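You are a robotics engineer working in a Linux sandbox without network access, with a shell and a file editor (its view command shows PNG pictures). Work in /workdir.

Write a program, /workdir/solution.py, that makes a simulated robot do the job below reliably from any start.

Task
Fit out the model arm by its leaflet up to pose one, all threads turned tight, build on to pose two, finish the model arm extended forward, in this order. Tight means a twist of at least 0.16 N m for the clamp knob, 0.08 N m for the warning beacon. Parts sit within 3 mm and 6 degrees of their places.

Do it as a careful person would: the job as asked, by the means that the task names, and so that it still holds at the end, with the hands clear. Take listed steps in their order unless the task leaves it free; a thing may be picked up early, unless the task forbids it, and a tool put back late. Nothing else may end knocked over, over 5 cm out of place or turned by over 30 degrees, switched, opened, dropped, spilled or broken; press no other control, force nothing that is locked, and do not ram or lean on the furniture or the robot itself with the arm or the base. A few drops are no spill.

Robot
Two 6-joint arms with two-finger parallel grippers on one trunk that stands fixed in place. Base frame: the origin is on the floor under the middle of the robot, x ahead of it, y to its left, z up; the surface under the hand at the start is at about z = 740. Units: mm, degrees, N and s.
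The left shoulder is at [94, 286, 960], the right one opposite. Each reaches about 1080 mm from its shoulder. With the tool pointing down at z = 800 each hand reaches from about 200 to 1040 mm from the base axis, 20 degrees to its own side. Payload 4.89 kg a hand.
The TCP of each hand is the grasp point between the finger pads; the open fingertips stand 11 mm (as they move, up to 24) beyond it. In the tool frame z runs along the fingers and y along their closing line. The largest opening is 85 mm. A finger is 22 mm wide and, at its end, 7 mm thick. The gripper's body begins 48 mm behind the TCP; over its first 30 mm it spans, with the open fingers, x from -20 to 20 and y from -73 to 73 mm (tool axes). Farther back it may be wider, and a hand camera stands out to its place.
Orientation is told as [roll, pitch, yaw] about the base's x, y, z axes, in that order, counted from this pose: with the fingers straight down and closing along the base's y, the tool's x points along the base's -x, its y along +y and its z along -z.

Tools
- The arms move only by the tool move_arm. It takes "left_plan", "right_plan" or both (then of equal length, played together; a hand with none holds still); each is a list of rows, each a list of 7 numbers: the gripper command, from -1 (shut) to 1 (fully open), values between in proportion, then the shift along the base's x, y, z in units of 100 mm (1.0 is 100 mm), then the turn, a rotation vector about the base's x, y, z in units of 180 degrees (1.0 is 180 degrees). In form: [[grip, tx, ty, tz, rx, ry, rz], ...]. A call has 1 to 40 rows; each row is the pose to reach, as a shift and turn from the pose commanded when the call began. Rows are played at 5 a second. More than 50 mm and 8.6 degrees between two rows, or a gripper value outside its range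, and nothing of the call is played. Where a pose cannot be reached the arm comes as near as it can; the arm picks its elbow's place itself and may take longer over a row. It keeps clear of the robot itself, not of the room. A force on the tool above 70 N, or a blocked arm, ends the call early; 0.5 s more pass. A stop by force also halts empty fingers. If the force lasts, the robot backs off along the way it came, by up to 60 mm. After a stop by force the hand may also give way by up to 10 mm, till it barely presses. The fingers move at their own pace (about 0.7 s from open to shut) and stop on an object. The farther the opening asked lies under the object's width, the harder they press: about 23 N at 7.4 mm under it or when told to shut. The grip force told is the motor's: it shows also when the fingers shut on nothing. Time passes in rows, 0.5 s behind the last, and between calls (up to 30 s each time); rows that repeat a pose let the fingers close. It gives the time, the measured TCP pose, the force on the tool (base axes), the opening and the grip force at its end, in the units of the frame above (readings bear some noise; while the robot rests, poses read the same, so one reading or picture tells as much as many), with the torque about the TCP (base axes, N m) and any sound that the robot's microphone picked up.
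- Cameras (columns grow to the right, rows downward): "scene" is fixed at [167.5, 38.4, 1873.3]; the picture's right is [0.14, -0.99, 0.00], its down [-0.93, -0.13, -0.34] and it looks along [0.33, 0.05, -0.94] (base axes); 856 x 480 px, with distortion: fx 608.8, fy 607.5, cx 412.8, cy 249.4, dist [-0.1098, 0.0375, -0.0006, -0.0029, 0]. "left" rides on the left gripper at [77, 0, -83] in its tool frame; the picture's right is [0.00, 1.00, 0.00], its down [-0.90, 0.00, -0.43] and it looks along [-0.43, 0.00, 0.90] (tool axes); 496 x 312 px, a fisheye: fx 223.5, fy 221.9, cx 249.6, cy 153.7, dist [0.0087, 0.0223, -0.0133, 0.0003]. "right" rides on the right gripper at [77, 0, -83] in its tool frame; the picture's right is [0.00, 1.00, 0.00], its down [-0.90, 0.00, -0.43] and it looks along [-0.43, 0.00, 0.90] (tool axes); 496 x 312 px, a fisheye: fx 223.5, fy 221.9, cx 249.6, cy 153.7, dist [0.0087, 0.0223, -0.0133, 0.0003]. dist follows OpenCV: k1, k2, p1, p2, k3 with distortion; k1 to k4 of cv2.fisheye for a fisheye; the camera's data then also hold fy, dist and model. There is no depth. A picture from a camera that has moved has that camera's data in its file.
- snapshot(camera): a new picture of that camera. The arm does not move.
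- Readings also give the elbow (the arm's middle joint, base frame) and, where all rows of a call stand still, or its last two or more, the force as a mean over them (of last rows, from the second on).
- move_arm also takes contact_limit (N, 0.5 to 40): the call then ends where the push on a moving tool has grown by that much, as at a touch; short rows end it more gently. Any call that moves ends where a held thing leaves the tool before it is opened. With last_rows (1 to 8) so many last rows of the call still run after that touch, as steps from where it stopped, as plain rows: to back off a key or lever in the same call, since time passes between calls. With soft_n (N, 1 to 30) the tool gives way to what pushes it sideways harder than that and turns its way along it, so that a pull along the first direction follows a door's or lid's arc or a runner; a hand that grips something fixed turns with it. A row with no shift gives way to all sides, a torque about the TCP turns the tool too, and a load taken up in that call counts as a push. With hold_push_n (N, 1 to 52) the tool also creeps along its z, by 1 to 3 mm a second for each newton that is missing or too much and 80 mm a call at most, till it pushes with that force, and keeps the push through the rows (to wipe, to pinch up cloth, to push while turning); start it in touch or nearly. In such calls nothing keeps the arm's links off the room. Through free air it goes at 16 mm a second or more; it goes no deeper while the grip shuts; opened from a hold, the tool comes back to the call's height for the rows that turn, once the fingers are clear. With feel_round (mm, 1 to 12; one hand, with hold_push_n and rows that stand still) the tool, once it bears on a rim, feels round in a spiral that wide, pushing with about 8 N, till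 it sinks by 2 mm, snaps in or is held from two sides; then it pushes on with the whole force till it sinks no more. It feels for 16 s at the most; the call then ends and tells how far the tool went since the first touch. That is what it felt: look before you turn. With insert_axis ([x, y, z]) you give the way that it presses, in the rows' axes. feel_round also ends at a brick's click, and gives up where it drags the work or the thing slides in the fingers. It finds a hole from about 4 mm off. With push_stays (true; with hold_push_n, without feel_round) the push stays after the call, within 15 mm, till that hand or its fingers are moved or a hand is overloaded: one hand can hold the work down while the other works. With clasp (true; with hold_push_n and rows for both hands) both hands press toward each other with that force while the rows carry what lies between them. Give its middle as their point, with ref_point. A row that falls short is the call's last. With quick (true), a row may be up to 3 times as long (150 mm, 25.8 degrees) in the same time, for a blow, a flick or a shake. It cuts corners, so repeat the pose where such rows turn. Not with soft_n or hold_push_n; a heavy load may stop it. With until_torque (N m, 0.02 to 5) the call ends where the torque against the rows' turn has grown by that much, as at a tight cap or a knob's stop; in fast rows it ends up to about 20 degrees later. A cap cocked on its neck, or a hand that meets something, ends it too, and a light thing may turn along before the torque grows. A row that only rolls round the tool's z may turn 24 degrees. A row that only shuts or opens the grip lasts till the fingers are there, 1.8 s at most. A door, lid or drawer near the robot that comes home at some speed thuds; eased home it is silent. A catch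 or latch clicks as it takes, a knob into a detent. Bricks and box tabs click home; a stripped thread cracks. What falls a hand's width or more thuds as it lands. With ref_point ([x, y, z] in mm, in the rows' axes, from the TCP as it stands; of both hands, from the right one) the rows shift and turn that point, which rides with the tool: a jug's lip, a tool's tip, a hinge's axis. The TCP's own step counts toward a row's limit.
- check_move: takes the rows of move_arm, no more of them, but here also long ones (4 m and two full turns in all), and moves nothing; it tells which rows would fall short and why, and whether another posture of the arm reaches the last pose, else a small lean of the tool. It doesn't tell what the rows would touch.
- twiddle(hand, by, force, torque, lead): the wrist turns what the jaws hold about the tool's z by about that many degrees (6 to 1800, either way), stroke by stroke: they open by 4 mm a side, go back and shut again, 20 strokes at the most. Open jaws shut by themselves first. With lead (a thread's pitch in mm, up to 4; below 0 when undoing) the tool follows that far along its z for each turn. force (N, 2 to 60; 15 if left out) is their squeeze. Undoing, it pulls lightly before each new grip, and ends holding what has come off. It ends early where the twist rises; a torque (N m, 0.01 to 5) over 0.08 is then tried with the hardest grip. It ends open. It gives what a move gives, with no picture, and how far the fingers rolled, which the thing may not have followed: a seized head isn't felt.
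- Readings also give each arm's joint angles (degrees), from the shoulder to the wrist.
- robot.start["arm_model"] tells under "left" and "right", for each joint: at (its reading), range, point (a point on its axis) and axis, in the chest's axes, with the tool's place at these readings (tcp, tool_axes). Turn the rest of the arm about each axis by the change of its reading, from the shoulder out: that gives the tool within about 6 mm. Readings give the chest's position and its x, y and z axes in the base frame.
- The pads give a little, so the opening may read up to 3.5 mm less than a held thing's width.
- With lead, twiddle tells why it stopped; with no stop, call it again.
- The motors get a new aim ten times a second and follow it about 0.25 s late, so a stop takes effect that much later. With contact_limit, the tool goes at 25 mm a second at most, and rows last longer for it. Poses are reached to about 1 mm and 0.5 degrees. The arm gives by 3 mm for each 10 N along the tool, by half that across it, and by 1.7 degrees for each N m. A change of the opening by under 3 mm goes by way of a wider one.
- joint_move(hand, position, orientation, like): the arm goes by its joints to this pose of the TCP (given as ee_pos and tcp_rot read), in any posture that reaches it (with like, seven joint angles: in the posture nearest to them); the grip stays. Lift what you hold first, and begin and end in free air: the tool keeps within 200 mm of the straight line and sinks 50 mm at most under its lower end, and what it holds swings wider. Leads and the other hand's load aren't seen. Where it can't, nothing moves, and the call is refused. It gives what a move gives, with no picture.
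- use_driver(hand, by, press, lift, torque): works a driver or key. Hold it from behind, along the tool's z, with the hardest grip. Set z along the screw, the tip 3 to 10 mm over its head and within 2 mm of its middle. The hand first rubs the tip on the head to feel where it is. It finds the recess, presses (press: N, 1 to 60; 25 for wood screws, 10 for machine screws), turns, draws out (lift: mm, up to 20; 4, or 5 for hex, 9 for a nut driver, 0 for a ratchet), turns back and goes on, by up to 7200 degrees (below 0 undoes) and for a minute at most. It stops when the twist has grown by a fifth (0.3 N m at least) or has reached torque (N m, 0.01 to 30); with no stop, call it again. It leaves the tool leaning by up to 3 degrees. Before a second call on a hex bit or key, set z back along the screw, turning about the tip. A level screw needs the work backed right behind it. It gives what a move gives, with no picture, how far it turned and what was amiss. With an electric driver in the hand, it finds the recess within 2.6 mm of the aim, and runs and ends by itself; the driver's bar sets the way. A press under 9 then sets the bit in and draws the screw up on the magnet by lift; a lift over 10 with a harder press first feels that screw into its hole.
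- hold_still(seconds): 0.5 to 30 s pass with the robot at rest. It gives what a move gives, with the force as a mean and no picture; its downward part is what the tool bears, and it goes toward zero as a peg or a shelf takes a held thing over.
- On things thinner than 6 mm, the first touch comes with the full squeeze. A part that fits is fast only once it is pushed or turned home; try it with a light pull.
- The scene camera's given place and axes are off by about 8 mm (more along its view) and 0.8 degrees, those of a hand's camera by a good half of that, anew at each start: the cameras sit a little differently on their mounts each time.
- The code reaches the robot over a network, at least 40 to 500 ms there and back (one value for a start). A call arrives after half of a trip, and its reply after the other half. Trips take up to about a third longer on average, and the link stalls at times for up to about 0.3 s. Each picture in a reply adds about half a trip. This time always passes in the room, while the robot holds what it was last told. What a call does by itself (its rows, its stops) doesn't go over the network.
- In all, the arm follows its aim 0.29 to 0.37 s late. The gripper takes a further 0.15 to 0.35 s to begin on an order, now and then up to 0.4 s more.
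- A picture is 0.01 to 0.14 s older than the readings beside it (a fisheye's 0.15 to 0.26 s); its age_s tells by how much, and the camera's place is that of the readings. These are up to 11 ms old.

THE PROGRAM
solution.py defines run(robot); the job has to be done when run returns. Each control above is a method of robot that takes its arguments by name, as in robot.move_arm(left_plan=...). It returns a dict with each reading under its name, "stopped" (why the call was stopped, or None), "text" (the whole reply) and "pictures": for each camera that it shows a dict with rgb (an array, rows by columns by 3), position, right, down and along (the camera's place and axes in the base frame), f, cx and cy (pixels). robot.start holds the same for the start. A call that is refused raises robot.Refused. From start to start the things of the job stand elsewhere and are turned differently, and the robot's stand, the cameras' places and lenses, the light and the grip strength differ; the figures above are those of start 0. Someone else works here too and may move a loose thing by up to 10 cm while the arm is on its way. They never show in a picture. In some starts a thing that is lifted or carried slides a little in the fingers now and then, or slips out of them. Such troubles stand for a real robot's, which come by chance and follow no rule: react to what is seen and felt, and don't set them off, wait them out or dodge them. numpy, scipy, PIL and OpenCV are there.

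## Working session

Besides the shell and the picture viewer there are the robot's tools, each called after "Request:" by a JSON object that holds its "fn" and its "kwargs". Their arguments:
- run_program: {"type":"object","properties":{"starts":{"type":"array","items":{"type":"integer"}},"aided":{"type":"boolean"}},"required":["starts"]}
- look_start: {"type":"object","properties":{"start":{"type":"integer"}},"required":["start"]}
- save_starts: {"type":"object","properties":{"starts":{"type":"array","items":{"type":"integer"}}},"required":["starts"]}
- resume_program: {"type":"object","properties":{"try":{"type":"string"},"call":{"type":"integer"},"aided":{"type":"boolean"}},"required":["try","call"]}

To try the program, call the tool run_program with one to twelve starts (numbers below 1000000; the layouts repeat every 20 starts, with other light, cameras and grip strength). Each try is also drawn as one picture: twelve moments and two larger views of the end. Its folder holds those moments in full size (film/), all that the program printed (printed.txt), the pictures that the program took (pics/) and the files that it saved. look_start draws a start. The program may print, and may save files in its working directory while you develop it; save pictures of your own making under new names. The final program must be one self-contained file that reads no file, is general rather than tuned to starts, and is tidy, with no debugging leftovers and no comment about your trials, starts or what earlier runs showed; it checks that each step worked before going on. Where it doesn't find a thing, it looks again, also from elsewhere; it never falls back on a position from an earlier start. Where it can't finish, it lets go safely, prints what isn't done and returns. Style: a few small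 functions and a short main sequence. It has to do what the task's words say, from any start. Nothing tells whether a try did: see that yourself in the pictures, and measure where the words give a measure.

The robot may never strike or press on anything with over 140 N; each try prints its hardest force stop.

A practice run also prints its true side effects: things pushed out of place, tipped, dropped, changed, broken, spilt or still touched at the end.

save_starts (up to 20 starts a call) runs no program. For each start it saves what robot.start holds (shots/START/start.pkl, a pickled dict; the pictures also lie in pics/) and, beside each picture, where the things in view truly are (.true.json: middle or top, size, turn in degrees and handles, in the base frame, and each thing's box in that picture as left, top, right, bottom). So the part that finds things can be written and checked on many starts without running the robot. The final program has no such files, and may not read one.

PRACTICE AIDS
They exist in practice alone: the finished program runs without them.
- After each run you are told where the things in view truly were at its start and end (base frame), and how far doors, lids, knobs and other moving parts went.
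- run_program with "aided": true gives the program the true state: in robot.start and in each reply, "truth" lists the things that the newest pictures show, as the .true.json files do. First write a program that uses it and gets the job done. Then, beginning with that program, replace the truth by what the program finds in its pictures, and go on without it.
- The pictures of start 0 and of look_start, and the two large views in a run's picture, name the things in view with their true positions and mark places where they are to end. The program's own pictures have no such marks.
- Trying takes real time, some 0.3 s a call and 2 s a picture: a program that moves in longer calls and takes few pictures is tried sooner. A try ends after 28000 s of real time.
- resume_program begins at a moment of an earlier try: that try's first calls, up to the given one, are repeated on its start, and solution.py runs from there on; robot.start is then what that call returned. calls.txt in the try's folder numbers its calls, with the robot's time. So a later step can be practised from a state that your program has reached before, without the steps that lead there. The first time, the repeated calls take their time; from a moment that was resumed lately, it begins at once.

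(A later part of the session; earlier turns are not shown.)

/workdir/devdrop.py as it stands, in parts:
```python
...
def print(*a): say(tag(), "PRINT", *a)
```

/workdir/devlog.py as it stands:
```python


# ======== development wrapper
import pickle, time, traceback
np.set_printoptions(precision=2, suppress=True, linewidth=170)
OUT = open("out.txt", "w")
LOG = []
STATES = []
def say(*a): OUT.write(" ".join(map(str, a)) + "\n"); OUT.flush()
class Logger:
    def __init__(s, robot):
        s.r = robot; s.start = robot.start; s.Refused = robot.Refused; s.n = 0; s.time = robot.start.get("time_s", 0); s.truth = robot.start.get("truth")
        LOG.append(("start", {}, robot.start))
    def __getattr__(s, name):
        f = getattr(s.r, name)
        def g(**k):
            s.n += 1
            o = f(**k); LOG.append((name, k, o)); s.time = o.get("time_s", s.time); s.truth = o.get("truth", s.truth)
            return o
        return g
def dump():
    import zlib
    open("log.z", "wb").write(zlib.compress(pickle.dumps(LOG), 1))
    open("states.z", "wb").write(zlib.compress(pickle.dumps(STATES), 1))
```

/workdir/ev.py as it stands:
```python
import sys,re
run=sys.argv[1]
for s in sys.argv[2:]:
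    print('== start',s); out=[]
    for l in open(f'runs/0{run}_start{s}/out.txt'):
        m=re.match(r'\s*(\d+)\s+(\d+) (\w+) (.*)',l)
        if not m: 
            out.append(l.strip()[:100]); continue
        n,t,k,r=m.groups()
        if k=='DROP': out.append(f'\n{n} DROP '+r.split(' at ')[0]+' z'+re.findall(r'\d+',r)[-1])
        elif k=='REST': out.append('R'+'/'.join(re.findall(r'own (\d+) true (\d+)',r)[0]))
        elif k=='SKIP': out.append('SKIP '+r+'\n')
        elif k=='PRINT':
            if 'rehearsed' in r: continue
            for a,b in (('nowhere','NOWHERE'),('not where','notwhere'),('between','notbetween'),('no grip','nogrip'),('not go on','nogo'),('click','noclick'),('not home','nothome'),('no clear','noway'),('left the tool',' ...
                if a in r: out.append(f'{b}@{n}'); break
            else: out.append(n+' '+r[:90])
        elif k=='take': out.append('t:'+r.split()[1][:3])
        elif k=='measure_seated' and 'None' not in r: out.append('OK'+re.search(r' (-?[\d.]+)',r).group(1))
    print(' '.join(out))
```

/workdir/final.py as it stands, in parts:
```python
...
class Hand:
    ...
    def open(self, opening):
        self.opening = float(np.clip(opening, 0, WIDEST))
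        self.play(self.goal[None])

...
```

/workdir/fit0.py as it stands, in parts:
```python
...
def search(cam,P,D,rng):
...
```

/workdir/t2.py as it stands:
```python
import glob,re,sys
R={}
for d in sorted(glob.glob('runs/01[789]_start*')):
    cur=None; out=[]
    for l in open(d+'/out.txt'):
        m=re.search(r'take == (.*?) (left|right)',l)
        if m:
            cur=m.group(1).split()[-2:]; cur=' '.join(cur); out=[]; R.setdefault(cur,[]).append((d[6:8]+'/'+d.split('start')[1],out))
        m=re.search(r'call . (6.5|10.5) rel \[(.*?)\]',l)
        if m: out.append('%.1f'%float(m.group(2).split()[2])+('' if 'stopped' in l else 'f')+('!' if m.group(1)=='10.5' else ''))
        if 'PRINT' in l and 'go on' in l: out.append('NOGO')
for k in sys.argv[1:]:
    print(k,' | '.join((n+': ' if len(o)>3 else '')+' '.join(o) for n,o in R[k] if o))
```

Request:
{"fn": "run_program", "kwargs": {"starts": [21,22,24,26,30,35,36,38,39,47], "aided": true}}

```text
start 21: the program ran to its end; ended at 2680 s after 1345 calls; force stops 0; side effects: none; picture: runs/020_start21/film.png
truly, at the start (base frame, mm): clamp knob middle [564.0, 433.0, 750.0], turned -67.0 degrees; clamp knob middle [823.0, 289.0, 750.0], turned -83.0 degrees; warning beacon middle [672.0, 350.0, 760.0], turned -97.0 degrees; stop button middle [527.0, 137.0, 752.0], turned -163.0 degrees; red motor middle [773.0, -71.0, 758.0], turned -177.0 degrees; yellow motor middle [630.0, 123.0, 757.0], turned -91.0 degrees; white encoder middle [774.0, -236.0, 747.0], turned 132.0 degrees; green motor middle [619.0, 182.0, 754.0], turned -104.0 degrees; orange encoder middle [674.0, 46.0, 747.0], turned 55.0 degrees; blue motor middle [605.0, -39.0, 750.0], turned -90.0 degrees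; force sensor middle [706.0, -163.0, 752.0], turned 161.0 degrees; model hand middle [630.0, -152.0, 763.0], turned -115.0 degrees; model arm wrist middle [788.0, 69.0, 1022.0], turned to -0.0 degrees (shut -100.0, open 100.0); model arm elbow middle [783.0, 72.0, 957.0], turned to 0.0 degrees (shut -30.0, open 135.0); model arm shoulder middle [766.0, 82.0, 871.0], turned to 0.0 degrees (shut -30.0, open 90.0); model arm turret middle [759.0, 86.0, 808.0], turned to -0.0 degrees (shut -30.0, open 30.0)
truly, at the end (base frame, mm): clamp knob middle [724.0, 218.0, 758.0], turned -68.0 degrees; clamp knob middle [724.0, -8.0, 758.0], turned 43.0 degrees; warning beacon middle [795.0, 208.0, 781.0], turned -123.0 degrees; stop button middle [813.0, 8.0, 772.0], turned -103.0 degrees; red motor middle [770.0, 146.0, 786.0], turned -180.0 degrees; yellow motor middle [720.0, 80.0, 830.0], turned -89.0 degrees; white encoder middle [694.0, 80.0, 830.0], turned 90.0 degrees; green motor middle [739.0, -1.0, 870.0], turned 90.0 degrees; orange encoder middle [713.0, -1.0, 870.0], turned -90.0 degrees; blue motor middle [764.0, -68.0, 819.0], turned -90.0 degrees; force sensor middle [785.0, -110.0, 811.0], turned 0.0 degrees; model hand middle [525.0, 81.0, 753.0], turned -90.0 degrees; yellow circuit card middle [625.0, -567.0, 787.0], turned -90.0 degrees; blue circuit card middle [625.0, -603.0, 787.0], turned -90.0 degrees; white circuit card middle [625.0, -637.0, 787.0], turned -90.0 degrees; green circuit card middle [625.0, -675.0, 787.0], turned -90.0 degrees
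truly, parts that move: model arm wrist turns from -100 (shut) to 100 (open) degrees: -0 at the start, -30.4 to 0.3 on the way, -25.7 at the end; model arm elbow turns from -30 (shut) to 135 (open) degrees: 0 at the start, 0 to 66.7 on the way, 63.5 at the end; model arm shoulder turns from -30 (shut) to 90 (open) degrees: 0 at the start, 0 to 63.5 on the way, 63.5 at the end; model arm turret turns from -30 (shut) to 30 (open) degrees: -0 at the start, -0 to 30 on the way, 30 at the end
skipped ['model hand']

start 22: the program ran to its end; ended at 1911 s after 1112 calls; force stops 0; side effects: none; picture: runs/020_start22/film.png
truly, at the start (base frame, mm): clamp knob middle [746.0, 186.0, 750.0], turned 78.0 degrees; clamp knob middle [496.0, 229.0, 750.0], turned 89.0 degrees; warning beacon middle [599.0, 131.0, 760.0], turned 31.0 degrees; stop button middle [591.0, -358.0, 752.0], turned 4.0 degrees; red motor middle [695.0, 281.0, 758.0], turned 71.0 degrees; yellow motor middle [579.0, 57.0, 757.0], turned -115.0 degrees; white encoder middle [716.0, -258.0, 747.0], turned 165.0 degrees; green motor middle [527.0, -15.0, 754.0], turned -66.0 degrees; orange encoder middle [446.0, -235.0, 747.0], turned -16.0 degrees; blue motor middle [583.0, -128.0, 750.0], turned -121.0 degrees; force sensor middle [681.0, -345.0, 752.0], turned 106.0 degrees; model hand middle [511.0, -214.0, 763.0], turned -61.0 degrees; model arm wrist middle [738.0, -30.0, 1022.0], turned to -0.0 degrees (shut -100.0, open 100.0); model arm elbow middle [733.0, -27.0, 957.0], turned to 0.0 degrees (shut -30.0, open 135.0); model arm shoulder middle [716.0, -17.0, 871.0], turned to 0.0 degrees (shut -30.0, open 90.0); model arm turret middle [709.0, -13.0, 808.0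], turned to -0.0 degrees (shut -30.0, open 30.0)
truly, at the end (base frame, mm): clamp knob middle [657.0, -17.0, 858.0], turned 165.0 degrees; clamp knob middle [674.0, 118.0, 758.0], turned 99.0 degrees; warning beacon middle [745.0, 108.0, 781.0], turned -75.0 degrees; stop button middle [763.0, -92.0, 772.0], turned 65.0 degrees; red motor middle [720.0, 46.0, 786.0], turned -180.0 degrees; yellow motor middle [670.0, -20.0, 830.0], turned -90.0 degrees; white encoder middle [644.0, -20.0, 830.0], turned -90.0 degrees; green motor middle [689.0, -98.0, 874.0], turned -90.0 degrees; orange encoder middle [663.0, -98.0, 874.0], turned 90.0 degrees; blue motor middle [714.0, -172.0, 833.0], turned -90.0 degrees; force sensor middle [735.0, -214.0, 835.0], turned 0.0 degrees; model hand middle [735.0, -241.0, 836.0], turned 0.0 degrees; yellow circuit card middle [575.0, -666.0, 787.0], turned -90.0 degrees; blue circuit card middle [575.0, -702.0, 787.0], turned -90.0 degrees; white circuit card middle [575.0, -737.0, 787.0], turned -90.0 degrees; red tape gun middle [594.0, 689.0, 769.0], turned 10.0 degrees
truly, parts that move: model arm wrist turns from -100 (shut) to 100 (open) degrees: -0 at the start, -32.3 to 0.3 on the way, -32.2 at the end; model arm elbow turns from -30 (shut) to 135 (open) degrees: 0 at the start, 0 to 58.9 on the way, 58.9 at the end; model arm shoulder turns from -30 (shut) to 90 (open) degrees: 0 at the start, 0 to 60.5 on the way, 60.5 at the end; model arm turret turns from -30 (shut) to 30 (open) degrees: -0 at the start, -0 to 30 on the way, 30 at the end
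skipped ['front clamp knob']

start 24: the program ran to its end; ended at 2301 s after 1310 calls; force stops 0; side effects: none; picture: runs/020_start24/film.png
truly, at the start (base frame, mm): clamp knob middle [636.0, 282.0, 750.0], turned -25.0 degrees; clamp knob middle [685.0, 36.0, 750.0], turned 35.0 degrees; warning beacon middle [575.0, 167.0, 760.0], turned 74.0 degrees; stop button middle [757.0, -175.0, 752.0], turned -168.0 degrees; red motor middle [717.0, 244.0, 758.0], turned -127.0 degrees; yellow motor middle [619.0, 38.0, 757.0], turned -68.0 degrees; white encoder middle [728.0, -250.0, 747.0], turned 29.0 degrees; green motor middle [648.0, -42.0, 754.0], turned -66.0 degrees; orange encoder middle [814.0, -301.0, 747.0], turned 42.0 degrees; blue motor middle [557.0, -85.0, 750.0], turned -74.0 degrees; force sensor middle [614.0, -225.0, 752.0], turned 145.0 degrees; model hand middle [574.0, -36.0, 763.0], turned -170.0 degrees; model arm elbow middle [783.0, -28.0, 957.0], turned to 0.0 degrees (shut -30.0, open 135.0); model arm shoulder middle [766.0, -18.0, 871.0], turned to 0.0 degrees (shut -30.0, open 90.0); model arm wrist middle [788.0, -31.0, 1022.0], turned to -0.0 degrees (shut -100.0, open 100.0); model arm turret middle [759.0, -14.0, 808.0], turned to -0.0 degrees (shut -30.0, open 30.0)
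truly, at the end (base frame, mm): clamp knob middle [724.0, 118.0, 758.0], turned -17.0 degrees; clamp knob middle [724.0, -108.0, 758.0], turned 163.0 degrees; warning beacon middle [795.0, 108.0, 781.0], turned 33.0 degrees; stop button middle [813.0, -92.0, 772.0], turned -105.0 degrees; red motor middle [770.0, 46.0, 786.0], turned 180.0 degrees; yellow motor middle [720.0, -20.0, 830.0], turned -90.0 degrees; white encoder middle [516.0, 76.0, 756.0], turned -135.0 degrees; green motor middle [739.0, -100.0, 871.0], turned -90.0 degrees; orange encoder middle [713.0, -100.0, 871.0], turned 90.0 degrees; blue motor middle [764.0, -171.0, 825.0], turned 90.0 degrees; force sensor middle [785.0, -213.0, 823.0], turned 0.0 degrees; model hand middle [785.0, -241.0, 822.0], turned -180.0 degrees; yellow circuit card middle [625.0, -667.0, 787.0], turned -90.0 degrees; blue circuit card middle [625.0, -703.0, 787.0], turned -90.0 degrees; white circuit card middle [625.0, -737.0, 787.0], turned -90.0 degrees
truly, parts that move: model arm elbow turns from -30 (shut) to 135 (open) degrees: 0 at the start, 0 to 68.2 on the way, 60.2 at the end; model arm shoulder turns from -30 (shut) to 90 (open) degrees: 0 at the start, 0 to 62.8 on the way, 62.8 at the end; model arm wrist turns from -100 (shut) to 100 (open) degrees: -0 at the start, -36.1 to 0.2 on the way, -30.4 at the end; model arm turret turns from -30 (shut) to 30 (open) degrees: -0 at the start, -0 to 30 on the way, 30 at the end
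skipped ['white encoder']

start 26: the program ran to its end; ended at 1914 s after 915 calls; force stops 0; side effects: none; picture: runs/020_start26/film.png
truly, at the start (base frame, mm): clamp knob middle [552.0, 190.0, 750.0], turned 104.0 degrees; clamp knob middle [682.0, 257.0, 750.0], turned 95.0 degrees; warning beacon middle [700.0, 362.0, 760.0], turned -22.0 degrees; stop button middle [508.0, -251.0, 752.0], turned -134.0 degrees; red motor middle [566.0, 281.0, 758.0], turned -116.0 degrees; yellow motor middle [526.0, 81.0, 757.0], turned -86.0 degrees; white encoder middle [486.0, -114.0, 747.0], turned 139.0 degrees; green motor middle [577.0, 23.0, 754.0], turned -91.0 degrees; orange encoder middle [570.0, -309.0, 747.0], turned -87.0 degrees; blue motor middle [526.0, -28.0, 750.0], turned -74.0 degrees; force sensor middle [635.0, -197.0, 752.0], turned -77.0 degrees; model hand middle [763.0, -188.0, 763.0], turned 15.0 degrees; model arm wrist middle [738.0, 20.0, 1022.0], turned to -0.0 degrees (shut -100.0, open 100.0); model arm elbow middle [733.0, 23.0, 957.0], turned to 0.0 degrees (shut -30.0, open 135.0); model arm shoulder middle [716.0, 33.0, 871.0], turned to 0.0 degrees (shut -30.0, open 90.0); model arm turret middle [709.0, 37.0, 808.0], turned to -0.0 degrees (shut -30.0, open 30.0)
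truly, at the end (base frame, mm): clamp knob middle [674.0, 168.0, 758.0], turned 110.0 degrees; clamp knob middle [674.0, -58.0, 758.0], turned -141.0 degrees; warning beacon middle [745.0, 158.0, 781.0], turned -93.0 degrees; stop button middle [763.0, -42.0, 772.0], turned -129.0 degrees; red motor middle [720.0, 96.0, 786.0], turned 180.0 degrees; yellow motor middle [670.0, 30.0, 830.0], turned -90.0 degrees; white encoder middle [644.0, 31.0, 830.0], turned 90.0 degrees; green motor middle [688.0, -48.0, 873.0], turned -90.0 degrees; orange encoder middle [663.0, -48.0, 873.0], turned -90.0 degrees; blue motor middle [713.0, -122.0, 830.0], turned -90.0 degrees; force sensor middle [734.0, -164.0, 833.0], turned 97.0 degrees; model hand middle [734.0, -191.0, 835.0], turned 0.0 degrees; yellow circuit card middle [575.0, -616.0, 787.0], turned -90.0 degrees; blue circuit card middle [575.0, -652.0, 787.0], turned -90.0 degrees; white circuit card middle [575.0, -687.0, 787.0], turned -90.0 degrees; green circuit card middle [575.0, -724.0, 787.0], turned -90.0 degrees
truly, parts that move: model arm wrist turns from -100 (shut) to 100 (open) degrees: -0 at the start, -35 to 0.2 on the way, -35 at the end; model arm elbow turns from -30 (shut) to 135 (open) degrees: 0 at the start, 0 to 59.5 on the way, 59.4 at the end; model arm shoulder turns from -30 (shut) to 90 (open) degrees: 0 at the start, -0.1 to 61.2 on the way, 61.2 at the end; model arm turret turns from -30 (shut) to 30 (open) degrees: -0 at the start, -0 to 30 on the way, 29.8 at the end
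skipped []

start 30: the program ran to its end; ended at 1387 s after 759 calls; force stops 0; side effects: none; picture: runs/020_start30/film.png
truly, at the start (base frame, mm): clamp knob middle [442.0, 221.0, 750.0], turned 126.0 degrees; clamp knob middle [543.0, 411.0, 750.0], turned 67.0 degrees; warning beacon middle [673.0, 413.0, 760.0], turned -140.0 degrees; stop button middle [614.0, -231.0, 752.0], turned -7.0 degrees; red motor middle [467.0, 372.0, 758.0], turned 20.0 degrees; yellow motor middle [524.0, 208.0, 757.0], turned -107.0 degrees; white encoder middle [530.0, -207.0, 747.0], turned -128.0 degrees; green motor middle [532.0, 64.0, 754.0], turned -77.0 degrees; orange encoder middle [678.0, -276.0, 747.0], turned 174.0 degrees; blue motor middle [441.0, 60.0, 750.0], turned -114.0 degrees; force sensor middle [380.0, -86.0, 752.0], turned -11.0 degrees; model hand middle [578.0, -115.0, 763.0], turned 106.0 degrees; model arm wrist middle [688.0, 70.0, 1022.0], turned to -0.0 degrees (shut -100.0, open 100.0); model arm elbow middle [683.0, 73.0, 957.0], turned to 0.0 degrees (shut -30.0, open 135.0); model arm shoulder middle [666.0, 83.0, 871.0], turned to 0.0 degrees (shut -30.0, open 90.0); model arm turret middle [659.0, 87.0, 808.0], turned to -0.0 degrees (shut -30.0, open 30.0)
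truly, at the end (base frame, mm): clamp knob middle [624.0, -8.0, 758.0], turned -104.0 degrees; clamp knob middle [624.0, 218.0, 758.0], turned 76.0 degrees; warning beacon middle [695.0, 208.0, 781.0], turned -166.0 degrees; red motor middle [670.0, 146.0, 786.0], turned 180.0 degrees; yellow motor middle [620.0, 80.0, 830.0], turned -90.0 degrees; white encoder middle [594.0, 80.0, 830.0], turned -90.0 degrees; green motor middle [639.0, 1.0, 873.0], turned -90.0 degrees; orange encoder middle [613.0, 1.0, 873.0], turned -90.0 degrees; blue motor middle [664.0, -73.0, 831.0], turned -90.0 degrees; force sensor middle [685.0, -115.0, 831.0], turned 152.0 degrees; model hand middle [685.0, -142.0, 831.0], turned 0.0 degrees; yellow circuit card middle [525.0, -566.0, 787.0], turned -90.0 degrees; blue circuit card middle [525.0, -602.0, 787.0], turned -90.0 degrees; white circuit card middle [525.0, -637.0, 787.0], turned -90.0 degrees; green circuit card middle [525.0, -674.0, 787.0], turned -90.0 degrees; card stand middle [525.0, -635.0, 753.0], turned -90.0 degrees
truly, parts that move: model arm wrist turns from -100 (shut) to 100 (open) degrees: -0 at the start, -36.2 to 0.2 on the way, -29.1 at the end; model arm elbow turns from -30 (shut) to 135 (open) degrees: 0 at the start, 0 to 58.3 on the way, 58.3 at the end; model arm shoulder turns from -30 (shut) to 90 (open) degrees: 0 at the start, 0 to 61.2 on the way, 61.2 at the end; model arm turret turns from -30 (shut) to 30 (open) degrees: -0 at the start, -0 to 30 on the way, 30 at the end
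skipped []

start 35: the program ran to its end; ended at 1688 s after 926 calls; force stops 0; side effects: none; picture: runs/020_start35/film.png
truly, at the start (base frame, mm): clamp knob middle [686.0, 252.0, 750.0], turned 116.0 degrees; clamp knob middle [554.0, 128.0, 750.0], turned 75.0 degrees; warning beacon middle [744.0, 318.0, 760.0], turned 111.0 degrees; stop button middle [622.0, -152.0, 752.0], turned -39.0 degrees; red motor middle [792.0, 247.0, 758.0], turned 89.0 degrees; yellow motor middle [656.0, 136.0, 757.0], turned -88.0 degrees; white encoder middle [711.0, -269.0, 747.0], turned -90.0 degrees; green motor middle [654.0, 17.0, 754.0], turned -123.0 degrees; orange encoder middle [550.0, -65.0, 747.0], turned 138.0 degrees; blue motor middle [633.0, -62.0, 750.0], turned -78.0 degrees; force sensor middle [656.0, -291.0, 752.0], turned -89.0 degrees; model hand middle [687.0, -170.0, 763.0], turned 92.0 degrees; model arm elbow middle [783.0, 22.0, 957.0], turned to 0.0 degrees (shut -30.0, open 135.0); model arm shoulder middle [766.0, 32.0, 871.0], turned to 0.0 degrees (shut -30.0, open 90.0); model arm wrist middle [788.0, 19.0, 1022.0], turned to -0.0 degrees (shut -100.0, open 100.0); model arm turret middle [759.0, 36.0, 808.0], turned to -0.0 degrees (shut -30.0, open 30.0)
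truly, at the end (base frame, mm): clamp knob middle [724.0, -58.0, 758.0], turned -121.0 degrees; clamp knob middle [724.0, 168.0, 758.0], turned 84.0 degrees; warning beacon middle [795.0, 158.0, 781.0], turned -40.0 degrees; stop button middle [813.0, -42.0, 772.0], turned 57.0 degrees; red motor middle [770.0, 96.0, 786.0], turned 0.0 degrees; yellow motor middle [720.0, 30.0, 830.0], turned -90.0 degrees; white encoder middle [694.0, 30.0, 830.0], turned -90.0 degrees; green motor middle [738.0, -49.0, 874.0], turned -90.0 degrees; orange encoder middle [713.0, -48.0, 874.0], turned 90.0 degrees; blue motor middle [763.0, -123.0, 833.0], turned -90.0 degrees; force sensor middle [785.0, -166.0, 837.0], turned -97.0 degrees; model hand middle [785.0, -193.0, 839.0], turned 0.0 degrees; yellow circuit card middle [625.0, -617.0, 787.0], turned -90.0 degrees; blue circuit card middle [625.0, -653.0, 787.0], turned -90.0 degrees; white circuit card middle [625.0, -687.0, 787.0], turned -90.0 degrees; green circuit card middle [625.0, -725.0, 787.0], turned -90.0 degrees
truly, parts that move: model arm elbow turns from -30 (shut) to 135 (open) degrees: 0 at the start, 0 to 57.6 on the way, 57.5 at the end; model arm shoulder turns from -30 (shut) to 90 (open) degrees: 0 at the start, 0 to 60.8 on the way, 60.8 at the end; model arm wrist turns from -100 (shut) to 100 (open) degrees: -0 at the start, -32.6 to 0.3 on the way, -32.6 at the end; model arm turret turns from -30 (shut) to 30 (open) degrees: -0 at the start, -0 to 30 on the way, 29.9 at the end
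skipped []

start 36: the program ran to its end; ended at 1570 s after 872 calls; force stops 0; side effects: none; picture: runs/020_start36/film.png
truly, at the start (base frame, mm): clamp knob middle [574.0, 215.0, 750.0], turned -18.0 degrees; clamp knob middle [502.0, 445.0, 750.0], turned 129.0 degrees; warning beacon middle [640.0, 456.0, 760.0], turned -172.0 degrees; stop button middle [728.0, -187.0, 752.0], turned 102.0 degrees; red motor middle [439.0, 67.0, 758.0], turned 47.0 degrees; yellow motor middle [606.0, 305.0, 757.0], turned -127.0 degrees; white encoder middle [508.0, 47.0, 747.0], turned -119.0 degrees; green motor middle [583.0, 160.0, 754.0], turned -96.0 degrees; orange encoder middle [758.0, -130.0, 747.0], turned -38.0 degrees; blue motor middle [614.0, -7.0, 750.0], turned -126.0 degrees; force sensor middle [629.0, -80.0, 752.0], turned -68.0 degrees; model hand middle [751.0, -63.0, 763.0], turned -100.0 degrees; model arm wrist middle [738.0, 119.0, 1022.0], turned to -0.0 degrees (shut -100.0, open 100.0); model arm elbow middle [733.0, 122.0, 957.0], turned to 0.0 degrees (shut -30.0, open 135.0); model arm shoulder middle [716.0, 132.0, 871.0], turned to 0.0 degrees (shut -30.0, open 90.0); model arm turret middle [709.0, 136.0, 808.0], turned to -0.0 degrees (shut -30.0, open 30.0)
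truly, at the end (base frame, mm): clamp knob middle [674.0, 42.0, 758.0], turned 54.0 degrees; clamp knob middle [674.0, 268.0, 758.0], turned 137.0 degrees; warning beacon middle [745.0, 258.0, 781.0], turned 163.0 degrees; stop button middle [763.0, 58.0, 772.0], turned 161.0 degrees; red motor middle [720.0, 196.0, 786.0], turned -90.0 degrees; yellow motor middle [670.0, 130.0, 830.0], turned -90.0 degrees; white encoder middle [644.0, 130.0, 830.0], turned -90.0 degrees; green motor middle [689.0, 50.0, 872.0], turned -90.0 degrees; orange encoder middle [663.0, 50.0, 872.0], turned -90.0 degrees; blue motor middle [714.0, -23.0, 829.0], turned -90.0 degrees; force sensor middle [735.0, -65.0, 831.0], turned 100.0 degrees; model hand middle [735.0, -93.0, 833.0], turned 0.0 degrees; yellow circuit card middle [575.0, -517.0, 787.0], turned -90.0 degrees; blue circuit card middle [575.0, -553.0, 787.0], turned -90.0 degrees; white circuit card middle [575.0, -587.0, 787.0], turned -90.0 degrees; green circuit card middle [575.0, -625.0, 787.0], turned -90.0 degrees
truly, parts that move: model arm wrist turns from -100 (shut) to 100 (open) degrees: -0 at the start, -33.6 to 0.3 on the way, -33.5 at the end; model arm elbow turns from -30 (shut) to 135 (open) degrees: 0 at the start, -0.1 to 57.8 on the way, 57.8 at the end; model arm shoulder turns from -30 (shut) to 90 (open) degrees: 0 at the start, -0.2 to 62.4 on the way, 62.4 at the end; model arm turret turns from -30 (shut) to 30 (open) degrees: -0 at the start, -0 to 30 on the way, 30 at the end
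skipped []

start 38: the program ran to its end; ended at 1542 s after 816 calls; force stops 0; side effects: none; picture: runs/020_start38/film.png
truly, at the start (base frame, mm): clamp knob middle [486.0, 202.0, 750.0], turned -99.0 degrees; clamp knob middle [623.0, 339.0, 750.0], turned 136.0 degrees; warning beacon middle [498.0, 307.0, 760.0], turned -58.0 degrees; stop button middle [619.0, -379.0, 752.0], turned 157.0 degrees; red motor middle [415.0, 227.0, 758.0], turned 130.0 degrees; yellow motor middle [532.0, 135.0, 757.0], turned -103.0 degrees; white encoder middle [458.0, -70.0, 747.0], turned -130.0 degrees; green motor middle [545.0, 64.0, 754.0], turned -103.0 degrees; orange encoder middle [529.0, -84.0, 747.0], turned 153.0 degrees; blue motor middle [498.0, -142.0, 750.0], turned -111.0 degrees; force sensor middle [542.0, -228.0, 752.0], turned -51.0 degrees; model hand middle [671.0, -189.0, 763.0], turned 0.0 degrees; model arm wrist middle [688.0, -31.0, 1022.0], turned to -0.0 degrees (shut -100.0, open 100.0); model arm elbow middle [683.0, -28.0, 957.0], turned to 0.0 degrees (shut -30.0, open 135.0); model arm shoulder middle [666.0, -18.0, 871.0], turned to 0.0 degrees (shut -30.0, open 90.0); model arm turret middle [659.0, -14.0, 808.0], turned to -0.0 degrees (shut -30.0, open 30.0)
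truly, at the end (base frame, mm): clamp knob middle [624.0, -108.0, 758.0], turned -134.0 degrees; clamp knob middle [624.0, 118.0, 758.0], turned 149.0 degrees; warning beacon middle [695.0, 108.0, 781.0], turned -114.0 degrees; stop button middle [713.0, -92.0, 772.0], turned -143.0 degrees; red motor middle [670.0, 46.0, 786.0], turned -90.0 degrees; yellow motor middle [620.0, -20.0, 830.0], turned -90.0 degrees; white encoder middle [594.0, -20.0, 830.0], turned -90.0 degrees; green motor middle [638.0, -98.0, 874.0], turned -90.0 degrees; orange encoder middle [612.0, -98.0, 874.0], turned -90.0 degrees; blue motor middle [663.0, -173.0, 833.0], turned 90.0 degrees; force sensor middle [684.0, -215.0, 835.0], turned 87.0 degrees; model hand middle [684.0, -242.0, 837.0], turned 0.0 degrees; yellow circuit card middle [525.0, -667.0, 787.0], turned -90.0 degrees; blue circuit card middle [525.0, -703.0, 787.0], turned -90.0 degrees; white circuit card middle [525.0, -737.0, 787.0], turned -90.0 degrees; red tape gun middle [544.0, 689.0, 769.0], turned 10.0 degrees
truly, parts that move: model arm wrist turns from -100 (shut) to 100 (open) degrees: -0 at the start, -32.1 to 0.2 on the way, -32.1 at the end; model arm elbow turns from -30 (shut) to 135 (open) degrees: 0 at the start, 0 to 58.7 on the way, 58.6 at the end; model arm shoulder turns from -30 (shut) to 90 (open) degrees: 0 at the start, 0 to 60.4 on the way, 60.4 at the end; model arm turret turns from -30 (shut) to 30 (open) degrees: -0 at the start, -0 to 30 on the way, 29.6 at the end
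skipped []

start 39: the program ran to its end; ended at 2062 s after 978 calls; force stops 0; side effects: none; picture: runs/020_start39/film.png
truly, at the start (base frame, mm): clamp knob middle [541.0, 238.0, 750.0], turned -138.0 degrees; clamp knob middle [643.0, 328.0, 750.0], turned -51.0 degrees; warning beacon middle [609.0, 237.0, 760.0], turned -49.0 degrees; stop button middle [547.0, -244.0, 752.0], turned 25.0 degrees; red motor middle [422.0, 365.0, 758.0], turned 17.0 degrees; yellow motor middle [481.0, 99.0, 757.0], turned -71.0 degrees; white encoder middle [518.0, 36.0, 747.0], turned 95.0 degrees; green motor middle [536.0, -23.0, 754.0], turned -93.0 degrees; orange encoder middle [648.0, -119.0, 747.0], turned -91.0 degrees; blue motor middle [559.0, -132.0, 750.0], turned -99.0 degrees; force sensor middle [410.0, -108.0, 752.0], turned -177.0 degrees; model hand middle [550.0, -341.0, 763.0], turned 136.0 degrees; model arm wrist middle [688.0, 19.0, 1022.0], turned to -0.0 degrees (shut -100.0, open 100.0); model arm elbow middle [683.0, 22.0, 957.0], turned to 0.0 degrees (shut -30.0, open 135.0); model arm shoulder middle [666.0, 32.0, 871.0], turned to 0.0 degrees (shut -30.0, open 90.0); model arm turret middle [659.0, 36.0, 808.0], turned to -0.0 degrees (shut -30.0, open 30.0)
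truly, at the end (base frame, mm): clamp knob middle [624.0, -58.0, 758.0], turned -14.0 degrees; clamp knob middle [624.0, 168.0, 758.0], turned -37.0 degrees; warning beacon middle [695.0, 158.0, 781.0], turned -91.0 degrees; stop button middle [713.0, -42.0, 772.0], turned 25.0 degrees; red motor middle [670.0, 96.0, 786.0], turned -180.0 degrees; yellow motor middle [620.0, 30.0, 830.0], turned -90.0 degrees; white encoder middle [590.0, 136.0, 756.0], turned -4.0 degrees; green motor middle [638.0, -50.0, 871.0], turned -90.0 degrees; orange encoder middle [612.0, -50.0, 871.0], turned -90.0 degrees; blue motor middle [662.0, -123.0, 826.0], turned -90.0 degrees; force sensor middle [683.0, -165.0, 825.0], turned 169.0 degrees; model hand middle [683.0, -192.0, 825.0], turned 180.0 degrees; yellow circuit card middle [525.0, -617.0, 787.0], turned -90.0 degrees; blue circuit card middle [525.0, -653.0, 787.0], turned -90.0 degrees; white circuit card middle [525.0, -687.0, 787.0], turned -90.0 degrees; green circuit card middle [525.0, -725.0, 787.0], turned -90.0 degrees
truly, parts that move: model arm wrist turns from -100 (shut) to 100 (open) degrees: -0 at the start, -37.1 to 0.4 on the way, -30.7 at the end; model arm elbow turns from -30 (shut) to 135 (open) degrees: 0 at the start, 0 to 58.4 on the way, 58.4 at the end; model arm shoulder turns from -30 (shut) to 90 (open) degrees: 0 at the start, 0 to 63.2 on the way, 63.2 at the end; model arm turret turns from -30 (shut) to 30 (open) degrees: -0 at the start, -0 to 30 on the way, 29.5 at the end
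skipped ['white encoder']

start 47: the program ran to its end; ended at 2235 s after 1265 calls; force stops 0; side effects: none; picture: runs/020_start47/film.png
truly, at the start (base frame, mm): clamp knob middle [876.0, 120.0, 750.0], turned 67.0 degrees; clamp knob middle [782.0, 136.0, 750.0], turned 125.0 degrees; warning beacon middle [695.0, 155.0, 760.0], turned 115.0 degrees; stop button middle [676.0, -388.0, 752.0], turned -171.0 degrees; red motor middle [682.0, 85.0, 758.0], turned -144.0 degrees; yellow motor middle [671.0, -19.0, 757.0], turned -101.0 degrees; white encoder middle [724.0, -207.0, 747.0], turned 94.0 degrees; green motor middle [663.0, -110.0, 754.0], turned -112.0 degrees; orange encoder middle [796.0, -257.0, 747.0], turned -114.0 degrees; blue motor middle [648.0, -170.0, 750.0], turned -81.0 degrees; force sensor middle [552.0, -211.0, 752.0], turned 156.0 degrees; model hand middle [818.0, -370.0, 763.0], turned 62.0 degrees; model arm elbow middle [833.0, -77.0, 957.0], turned to 0.0 degrees (shut -30.0, open 135.0); model arm wrist middle [839.0, -80.0, 1022.0], turned to -0.0 degrees (shut -100.0, open 100.0); model arm shoulder middle [816.0, -67.0, 871.0], turned to 0.0 degrees (shut -30.0, open 90.0); model arm turret middle [809.0, -63.0, 808.0], turned to -0.0 degrees (shut -30.0, open 30.0)
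truly, at the end (base frame, mm): clamp knob middle [774.0, -158.0, 758.0], turned 115.0 degrees; clamp knob middle [774.0, 68.0, 758.0], turned 125.0 degrees; warning beacon middle [857.0, 533.0, 754.0], turned -128.0 degrees; red motor middle [820.0, -4.0, 786.0], turned -90.0 degrees; yellow motor middle [770.0, -69.0, 830.0], turned -90.0 degrees; white encoder middle [744.0, -69.0, 830.0], turned 90.0 degrees; green motor middle [788.0, -148.0, 873.0], turned -90.0 degrees; orange encoder middle [762.0, -148.0, 873.0], turned -90.0 degrees; blue motor middle [813.0, -222.0, 830.0], turned -90.0 degrees; force sensor middle [834.0, -264.0, 833.0], turned 87.0 degrees; model hand middle [833.0, -291.0, 835.0], turned 0.0 degrees
truly, parts that move: model arm elbow turns from -30 (shut) to 135 (open) degrees: 0 at the start, 0 to 59.2 on the way, 59.2 at the end; model arm wrist turns from -100 (shut) to 100 (open) degrees: -0 at the start, -33.9 to 0.3 on the way, -33.9 at the end; model arm shoulder turns from -30 (shut) to 90 (open) degrees: 0 at the start, 0 to 61.2 on the way, 61.2 at the end; model arm turret turns from -30 (shut) to 30 (open) degrees: -0 at the start, -0 to 30 on the way, 29.6 at the end
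skipped ['warning beacon']
```

```bash
cd /workdir && python3 ev.py 20 21 22 24 26 30 35 36 38 39 47 | sed -E 's/ OK-?[0-9.]+/ OK/g; s/ t:[a-z]+/ t/g; s/( t OK)+/ tOK/g' | cut -c1-230; python3 t2.py "clamp knob" >/dev/null; cat > t6.py <<'E'
import glob,re,sys
for d in sorted(glob.glob('runs/0%s_start*'%sys.argv[1])):
    cur=None; out=[]
    for l in open(d+'/out.txt'):
        m=re.search(r'take == (.*?) (left|right)',l)
        if m: cur=m.group(1)
        if cur in('force sensor','model hand'):
            if 'measure_seat ' in l: out.append('| '+cur[:3]+' '+re.sub(r'\s+',' ',l.split(' d ')[1].split(']')[0].strip())+']')
            m=re.search(r'call . 4.5 rel \[(.*?)\]',l)
            if m: out.append('%.1f'%float(m.group(1).split()[2]))
            if 'snap' in l: out.append('SNAP')
            if 'PRINT' in l: out.append('P:'+l.split()[-2]+l.split()[-1])
    print(d[5:],' '.join(out)[:420])
E
python3 t6.py 20
```

```text
== start 21
t:rea 
67 DROP rear clamp knob z822 R0/0 tOK R0/0 tOK t 
233 DROP red motor z825 R90/90 t R0/0 tOK t 
442 DROP yellow motor z890 R90/90 tOK t t 
599 DROP green motor z831 R90/90 tOK t nogo@814 tOK t 
874 DROP model hand z822 R90/90 t nogo@954 R90/90 t nogo@1018 R90/90 t nogo@1075 R90/90 t nogo@1136 R90/90 t nogo@1212 R90/90 t nogo@1273 R90/90 t nogo@1330 SKIP model hand

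== start 22
t:rea 
67 DROP rear clamp knob z822 R0/0 tOK R0/0 t 
180 DROP front clamp knob z822 R0/0 notwhere@221 t R90/0 notwhere@273 t R90/0 notwhere@326 t R90/0 notwhere@406 NOWHERE@460 SKIP front clamp knob
 t 
472 DROP red motor z832 R90/90 tOK t 
595 DROP warning beacon z842 R90/94 t R0/0 tOK t 
822 DROP green motor z861 R90/90 tOK t 
907 DROP orange encoder z851 R0/0 tOK
== start 24
t:rea OK tOK t 
216 DROP stop button z834 R0/0 tOK t 
400 DROP white encoder z803 R90/90 t noclick@473 R90/90 t noclick@524 R90/90 t noclick@574 R90/90 t noclick@629 R90/90 t noclick@680 R90/90 t noclick@731 R90/90 t noclick@782 R90/90 t noclick@832 SKIP white encoder
 t tOK t 
976 DROP blue motor z819 t slip@1023 R90/90 tOK t slip@1093 R0/0 t noclick@1183 R0/0 tOK R90/90 tOK
== start 26
t:rea OK tOK t 
213 DROP stop button z819 R0/0 tOK t 
299 DROP warning beacon z837 R0/0 tOK t 
418 DROP yellow motor z889 R90/90 tOK t tOK t 
702 DROP force sensor z830 R0/0 tOK t slip@793 R0/0 t slip@842 R90/90 tOK
== start 30
t:rea OK tOK t 
177 DROP red motor z828 R0/0 tOK t 
529 DROP blue motor z832 R90/90 tOK t 
627 DROP force sensor z810 R0/0 tOK
== start 35
t:rea OK tOK t 
219 DROP stop button z827 R75/72 tOK t 
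307 DROP warning beacon z845 R90/94 t R0/0 tOK t t 
552 DROP green motor z825 R90/90 t R90/90 tOK t 
757 DROP force sensor z837 R0/0 t nogo@838 R0/0 tOK
== start 36
t:rea OK tOK t 
179 DROP red motor z904 R0/0 tOK t 
365 DROP yellow motor z827 R90/90 tOK t t 
505 DROP model hand z831 t 
539 DROP green motor z832 R90/90 tOK t noclick@643 R90/0 notwhere@662 tOK R90/90 tOK
== start 38
t:rea 
67 DROP rear clamp knob z821 R0/0 tOK R90/90 t R0/0 tOK t 
335 DROP warning beacon z832 R0/0 tOK t 
517 DROP model hand z827 tOK t 
635 DROP blue motor z820 R90/90 tOK R0/0 t R0/0 tOK
== start 39
t:rea OK tOK t 
350 DROP white encoder z814 t 
398 DROP green motor z824 R90/90 t noclick@443 R90/90 notbetween@469 R90/90 notbetween@515 R90/90 nogrip@552 R0/90 nogrip@558 R0/90 nogrip@564 R90/90 nogrip@573 SKIP white encoder
 t 
586 DROP orange encoder z816 R90/90 notwhere@616 NOWHERE@670 R0/0 t slip@712 R90/90 tOK R0/0 tOK
== start 47
t:rea OK t 
122 DROP front clamp knob z818 R180/180 t R90/90 t R0/0 tOK t 
277 DROP red motor z836 R180/180 t R90/90 tOK R0/0 t 
425 DROP warning beacon z843 NOWHERE@487 NOWHERE@541 NOWHERE@595 NOWHERE@649 NOWHERE@703 NOWHERE@757 NOWHERE@811 NOWHERE@865 SKIP warning beacon
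 tOK t 
959 DROP orange encoder z810 tOK R0/0 tOK t 
1155 DROP force sensor z807 R0/0 tOK
020_start21 | for [-0.4 -0. 0.7] 8.1 7.9 8.0 7.7 7.4 7.5 7.6 7.4 P:goon. | for [1.4 0. 0.3] 4.1 SNAP P:rehearseddrop. | mod [-0.3 0. -0.4] 8.5 8.6 8.6 8.5 8.3 8.5 7.8 7.5 P:goon. | mod [-0.2 -0. -0.3] 8.0 7.6 7.7 7.5 7.6 7.5 7.1 7.1 6.5 6.4 P:goon. | mod [-0.2 -0.1 -0.5] 8.4 8.4 8.4 7.7 8.1 8.1 7.8 7.6 P:goon. | mod [-0.3 -0.1 -0.5] 8.6 8.5 8.3 8.2 8.5 8.5 8.3 8.6 7.9 8.0 P:goon. | mod [-0.6 -0.1 -1.1] 7.8 8.5 8.7 8.9 8.8 8.7 7.
020_start22 | for [ 0.9 0. -0.3] 3.1 SNAP | mod [-0.5 -0. 0.1] 3.9 SNAP
020_start24 P:measuredone. P:measuredone. | for [ 0.3 -0. 0.3] 6.9 7.0 6.6 6.4 6.1 5.8 5.7 5.5 P:clickhome. | for [ 0.1 -0. -0.6] 3.9 SNAP | mod [ 0.6 -0.1 -1.3] 3.4 SNAP
020_start26 P:rehearseddrop. | for [ 0.8 -0.1 0.8] 6.8 SNAP P:measuredone. P:measuredone. | mod [ 0.1 0.1 -1.1] 3.5 SNAP
020_start30 P:rehearseddrop. | for [ 1. -0. 0.] 7.2 7.2 3.0 SNAP | mod [ 0.4 0.1 -0.7] 3.7 SNAP
020_start35 P:rehearseddrop. | for [-0. -0.1 0.8] 7.4 7.5 7.2 7.4 7.2 7.4 7.4 6.3 P:goon. | for [ 0.2 -0. 0.1] 3.0 SNAP | mod [ 0.5 -0. 0.6] 3.1 SNAP
020_start36 P:rehearseddrop. | for [-0.5 -0. 0.] 8.4 2.3 SNAP | mod [-0.2 0. -1.1] 8.0 7.8 9.0 3.8 SNAP
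020_start38 P:rehearseddrop. | for [ 0.1 -0. 0.6] 5.4 SNAP | mod [-0.1 -0. 0.3] 3.9 SNAP
020_start39 | for [ 0.4 0. -0.9] 3.8 SNAP | mod [ 0.4 -0. 0.4] 6.4 SNAP
020_start47 P:rehearseddrop. | for [-0.1 0. -0.5] 2.5 SNAP | mod [-0.1 0. -0.8] 3.7 SNAP
```

```bash
cd /workdir && ls && wc -l src/*.py && cat last.sh && cat mk.sh && cat build.sh
```

```text
ba.py
basepar.pkl
basepar2.pkl
build.sh
dev.py
devdrop.py
devlog.py
devtrace.py
discs.pkl
drops19.pkl
e.py
ed.py
ev.py
exp.py
final.py
fit0.py
fitbase.py
fitparts.py
geo0.py
joints.pkl
last.sh
lib0.py
lib1.py
main.py
mk.sh
mkdrops.py
mkjoints.py
mkseats.py
mont.py
o0.txt
o1.txt
off0.pkl
pics
runs
seats.pkl
shots
solution.py
src
src_016
src_017
src_018
src_019
start0
t.py
t10.py
t11.py
t12.py
t2.py
t3.py
t4.py
t5.py
t6.py
t7.py
t8.py
t9.py
v
wrists.pkl
  160 src/a_geometry.py
  229 src/b_kit.py
  101 src/c_arm.py
  111 src/d_seeing.py
  135 src/d_spot.py
  241 src/d_tfit.py
  164 src/e_hand.py
  193 src/f_plan.py
  382 src/g_job.py
 1716 total
# usage: sh last.sh RUN START
cat runs/0$1_start$2/out.txt | sed 's/; the commanded pose.*//; s/the force on the tool changed by as much as was asked/HIT/; s/stops so far: [0-9]*, the hardest at [0-9]* N//; s/stopped in row \([0-9]*\) ([a-z]* hand): /r\1 /; s/  */ /g; s/\[ /[/g; s/ \]/]/g; s/ call / /; s/measure_//; s/stopped: the twist at the wrist rose to the torque asked for/TIGHT/; s/; trying again//; s/fingers rolled/rolled/; s/\.\([] ]\)/\1/g'
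./build.sh; cat final.py devlog.py devtrace.py > solution.py; python3 -c "import ast;ast.parse(open('solution.py').read())"
#!/bin/sh
# final file
python3 - <<'P'
import glob
open('final.py','w').write('\n\n'.join(open(f).read().strip('\n')+'\n' for f in sorted(glob.glob('src/*.py'))))
P
```

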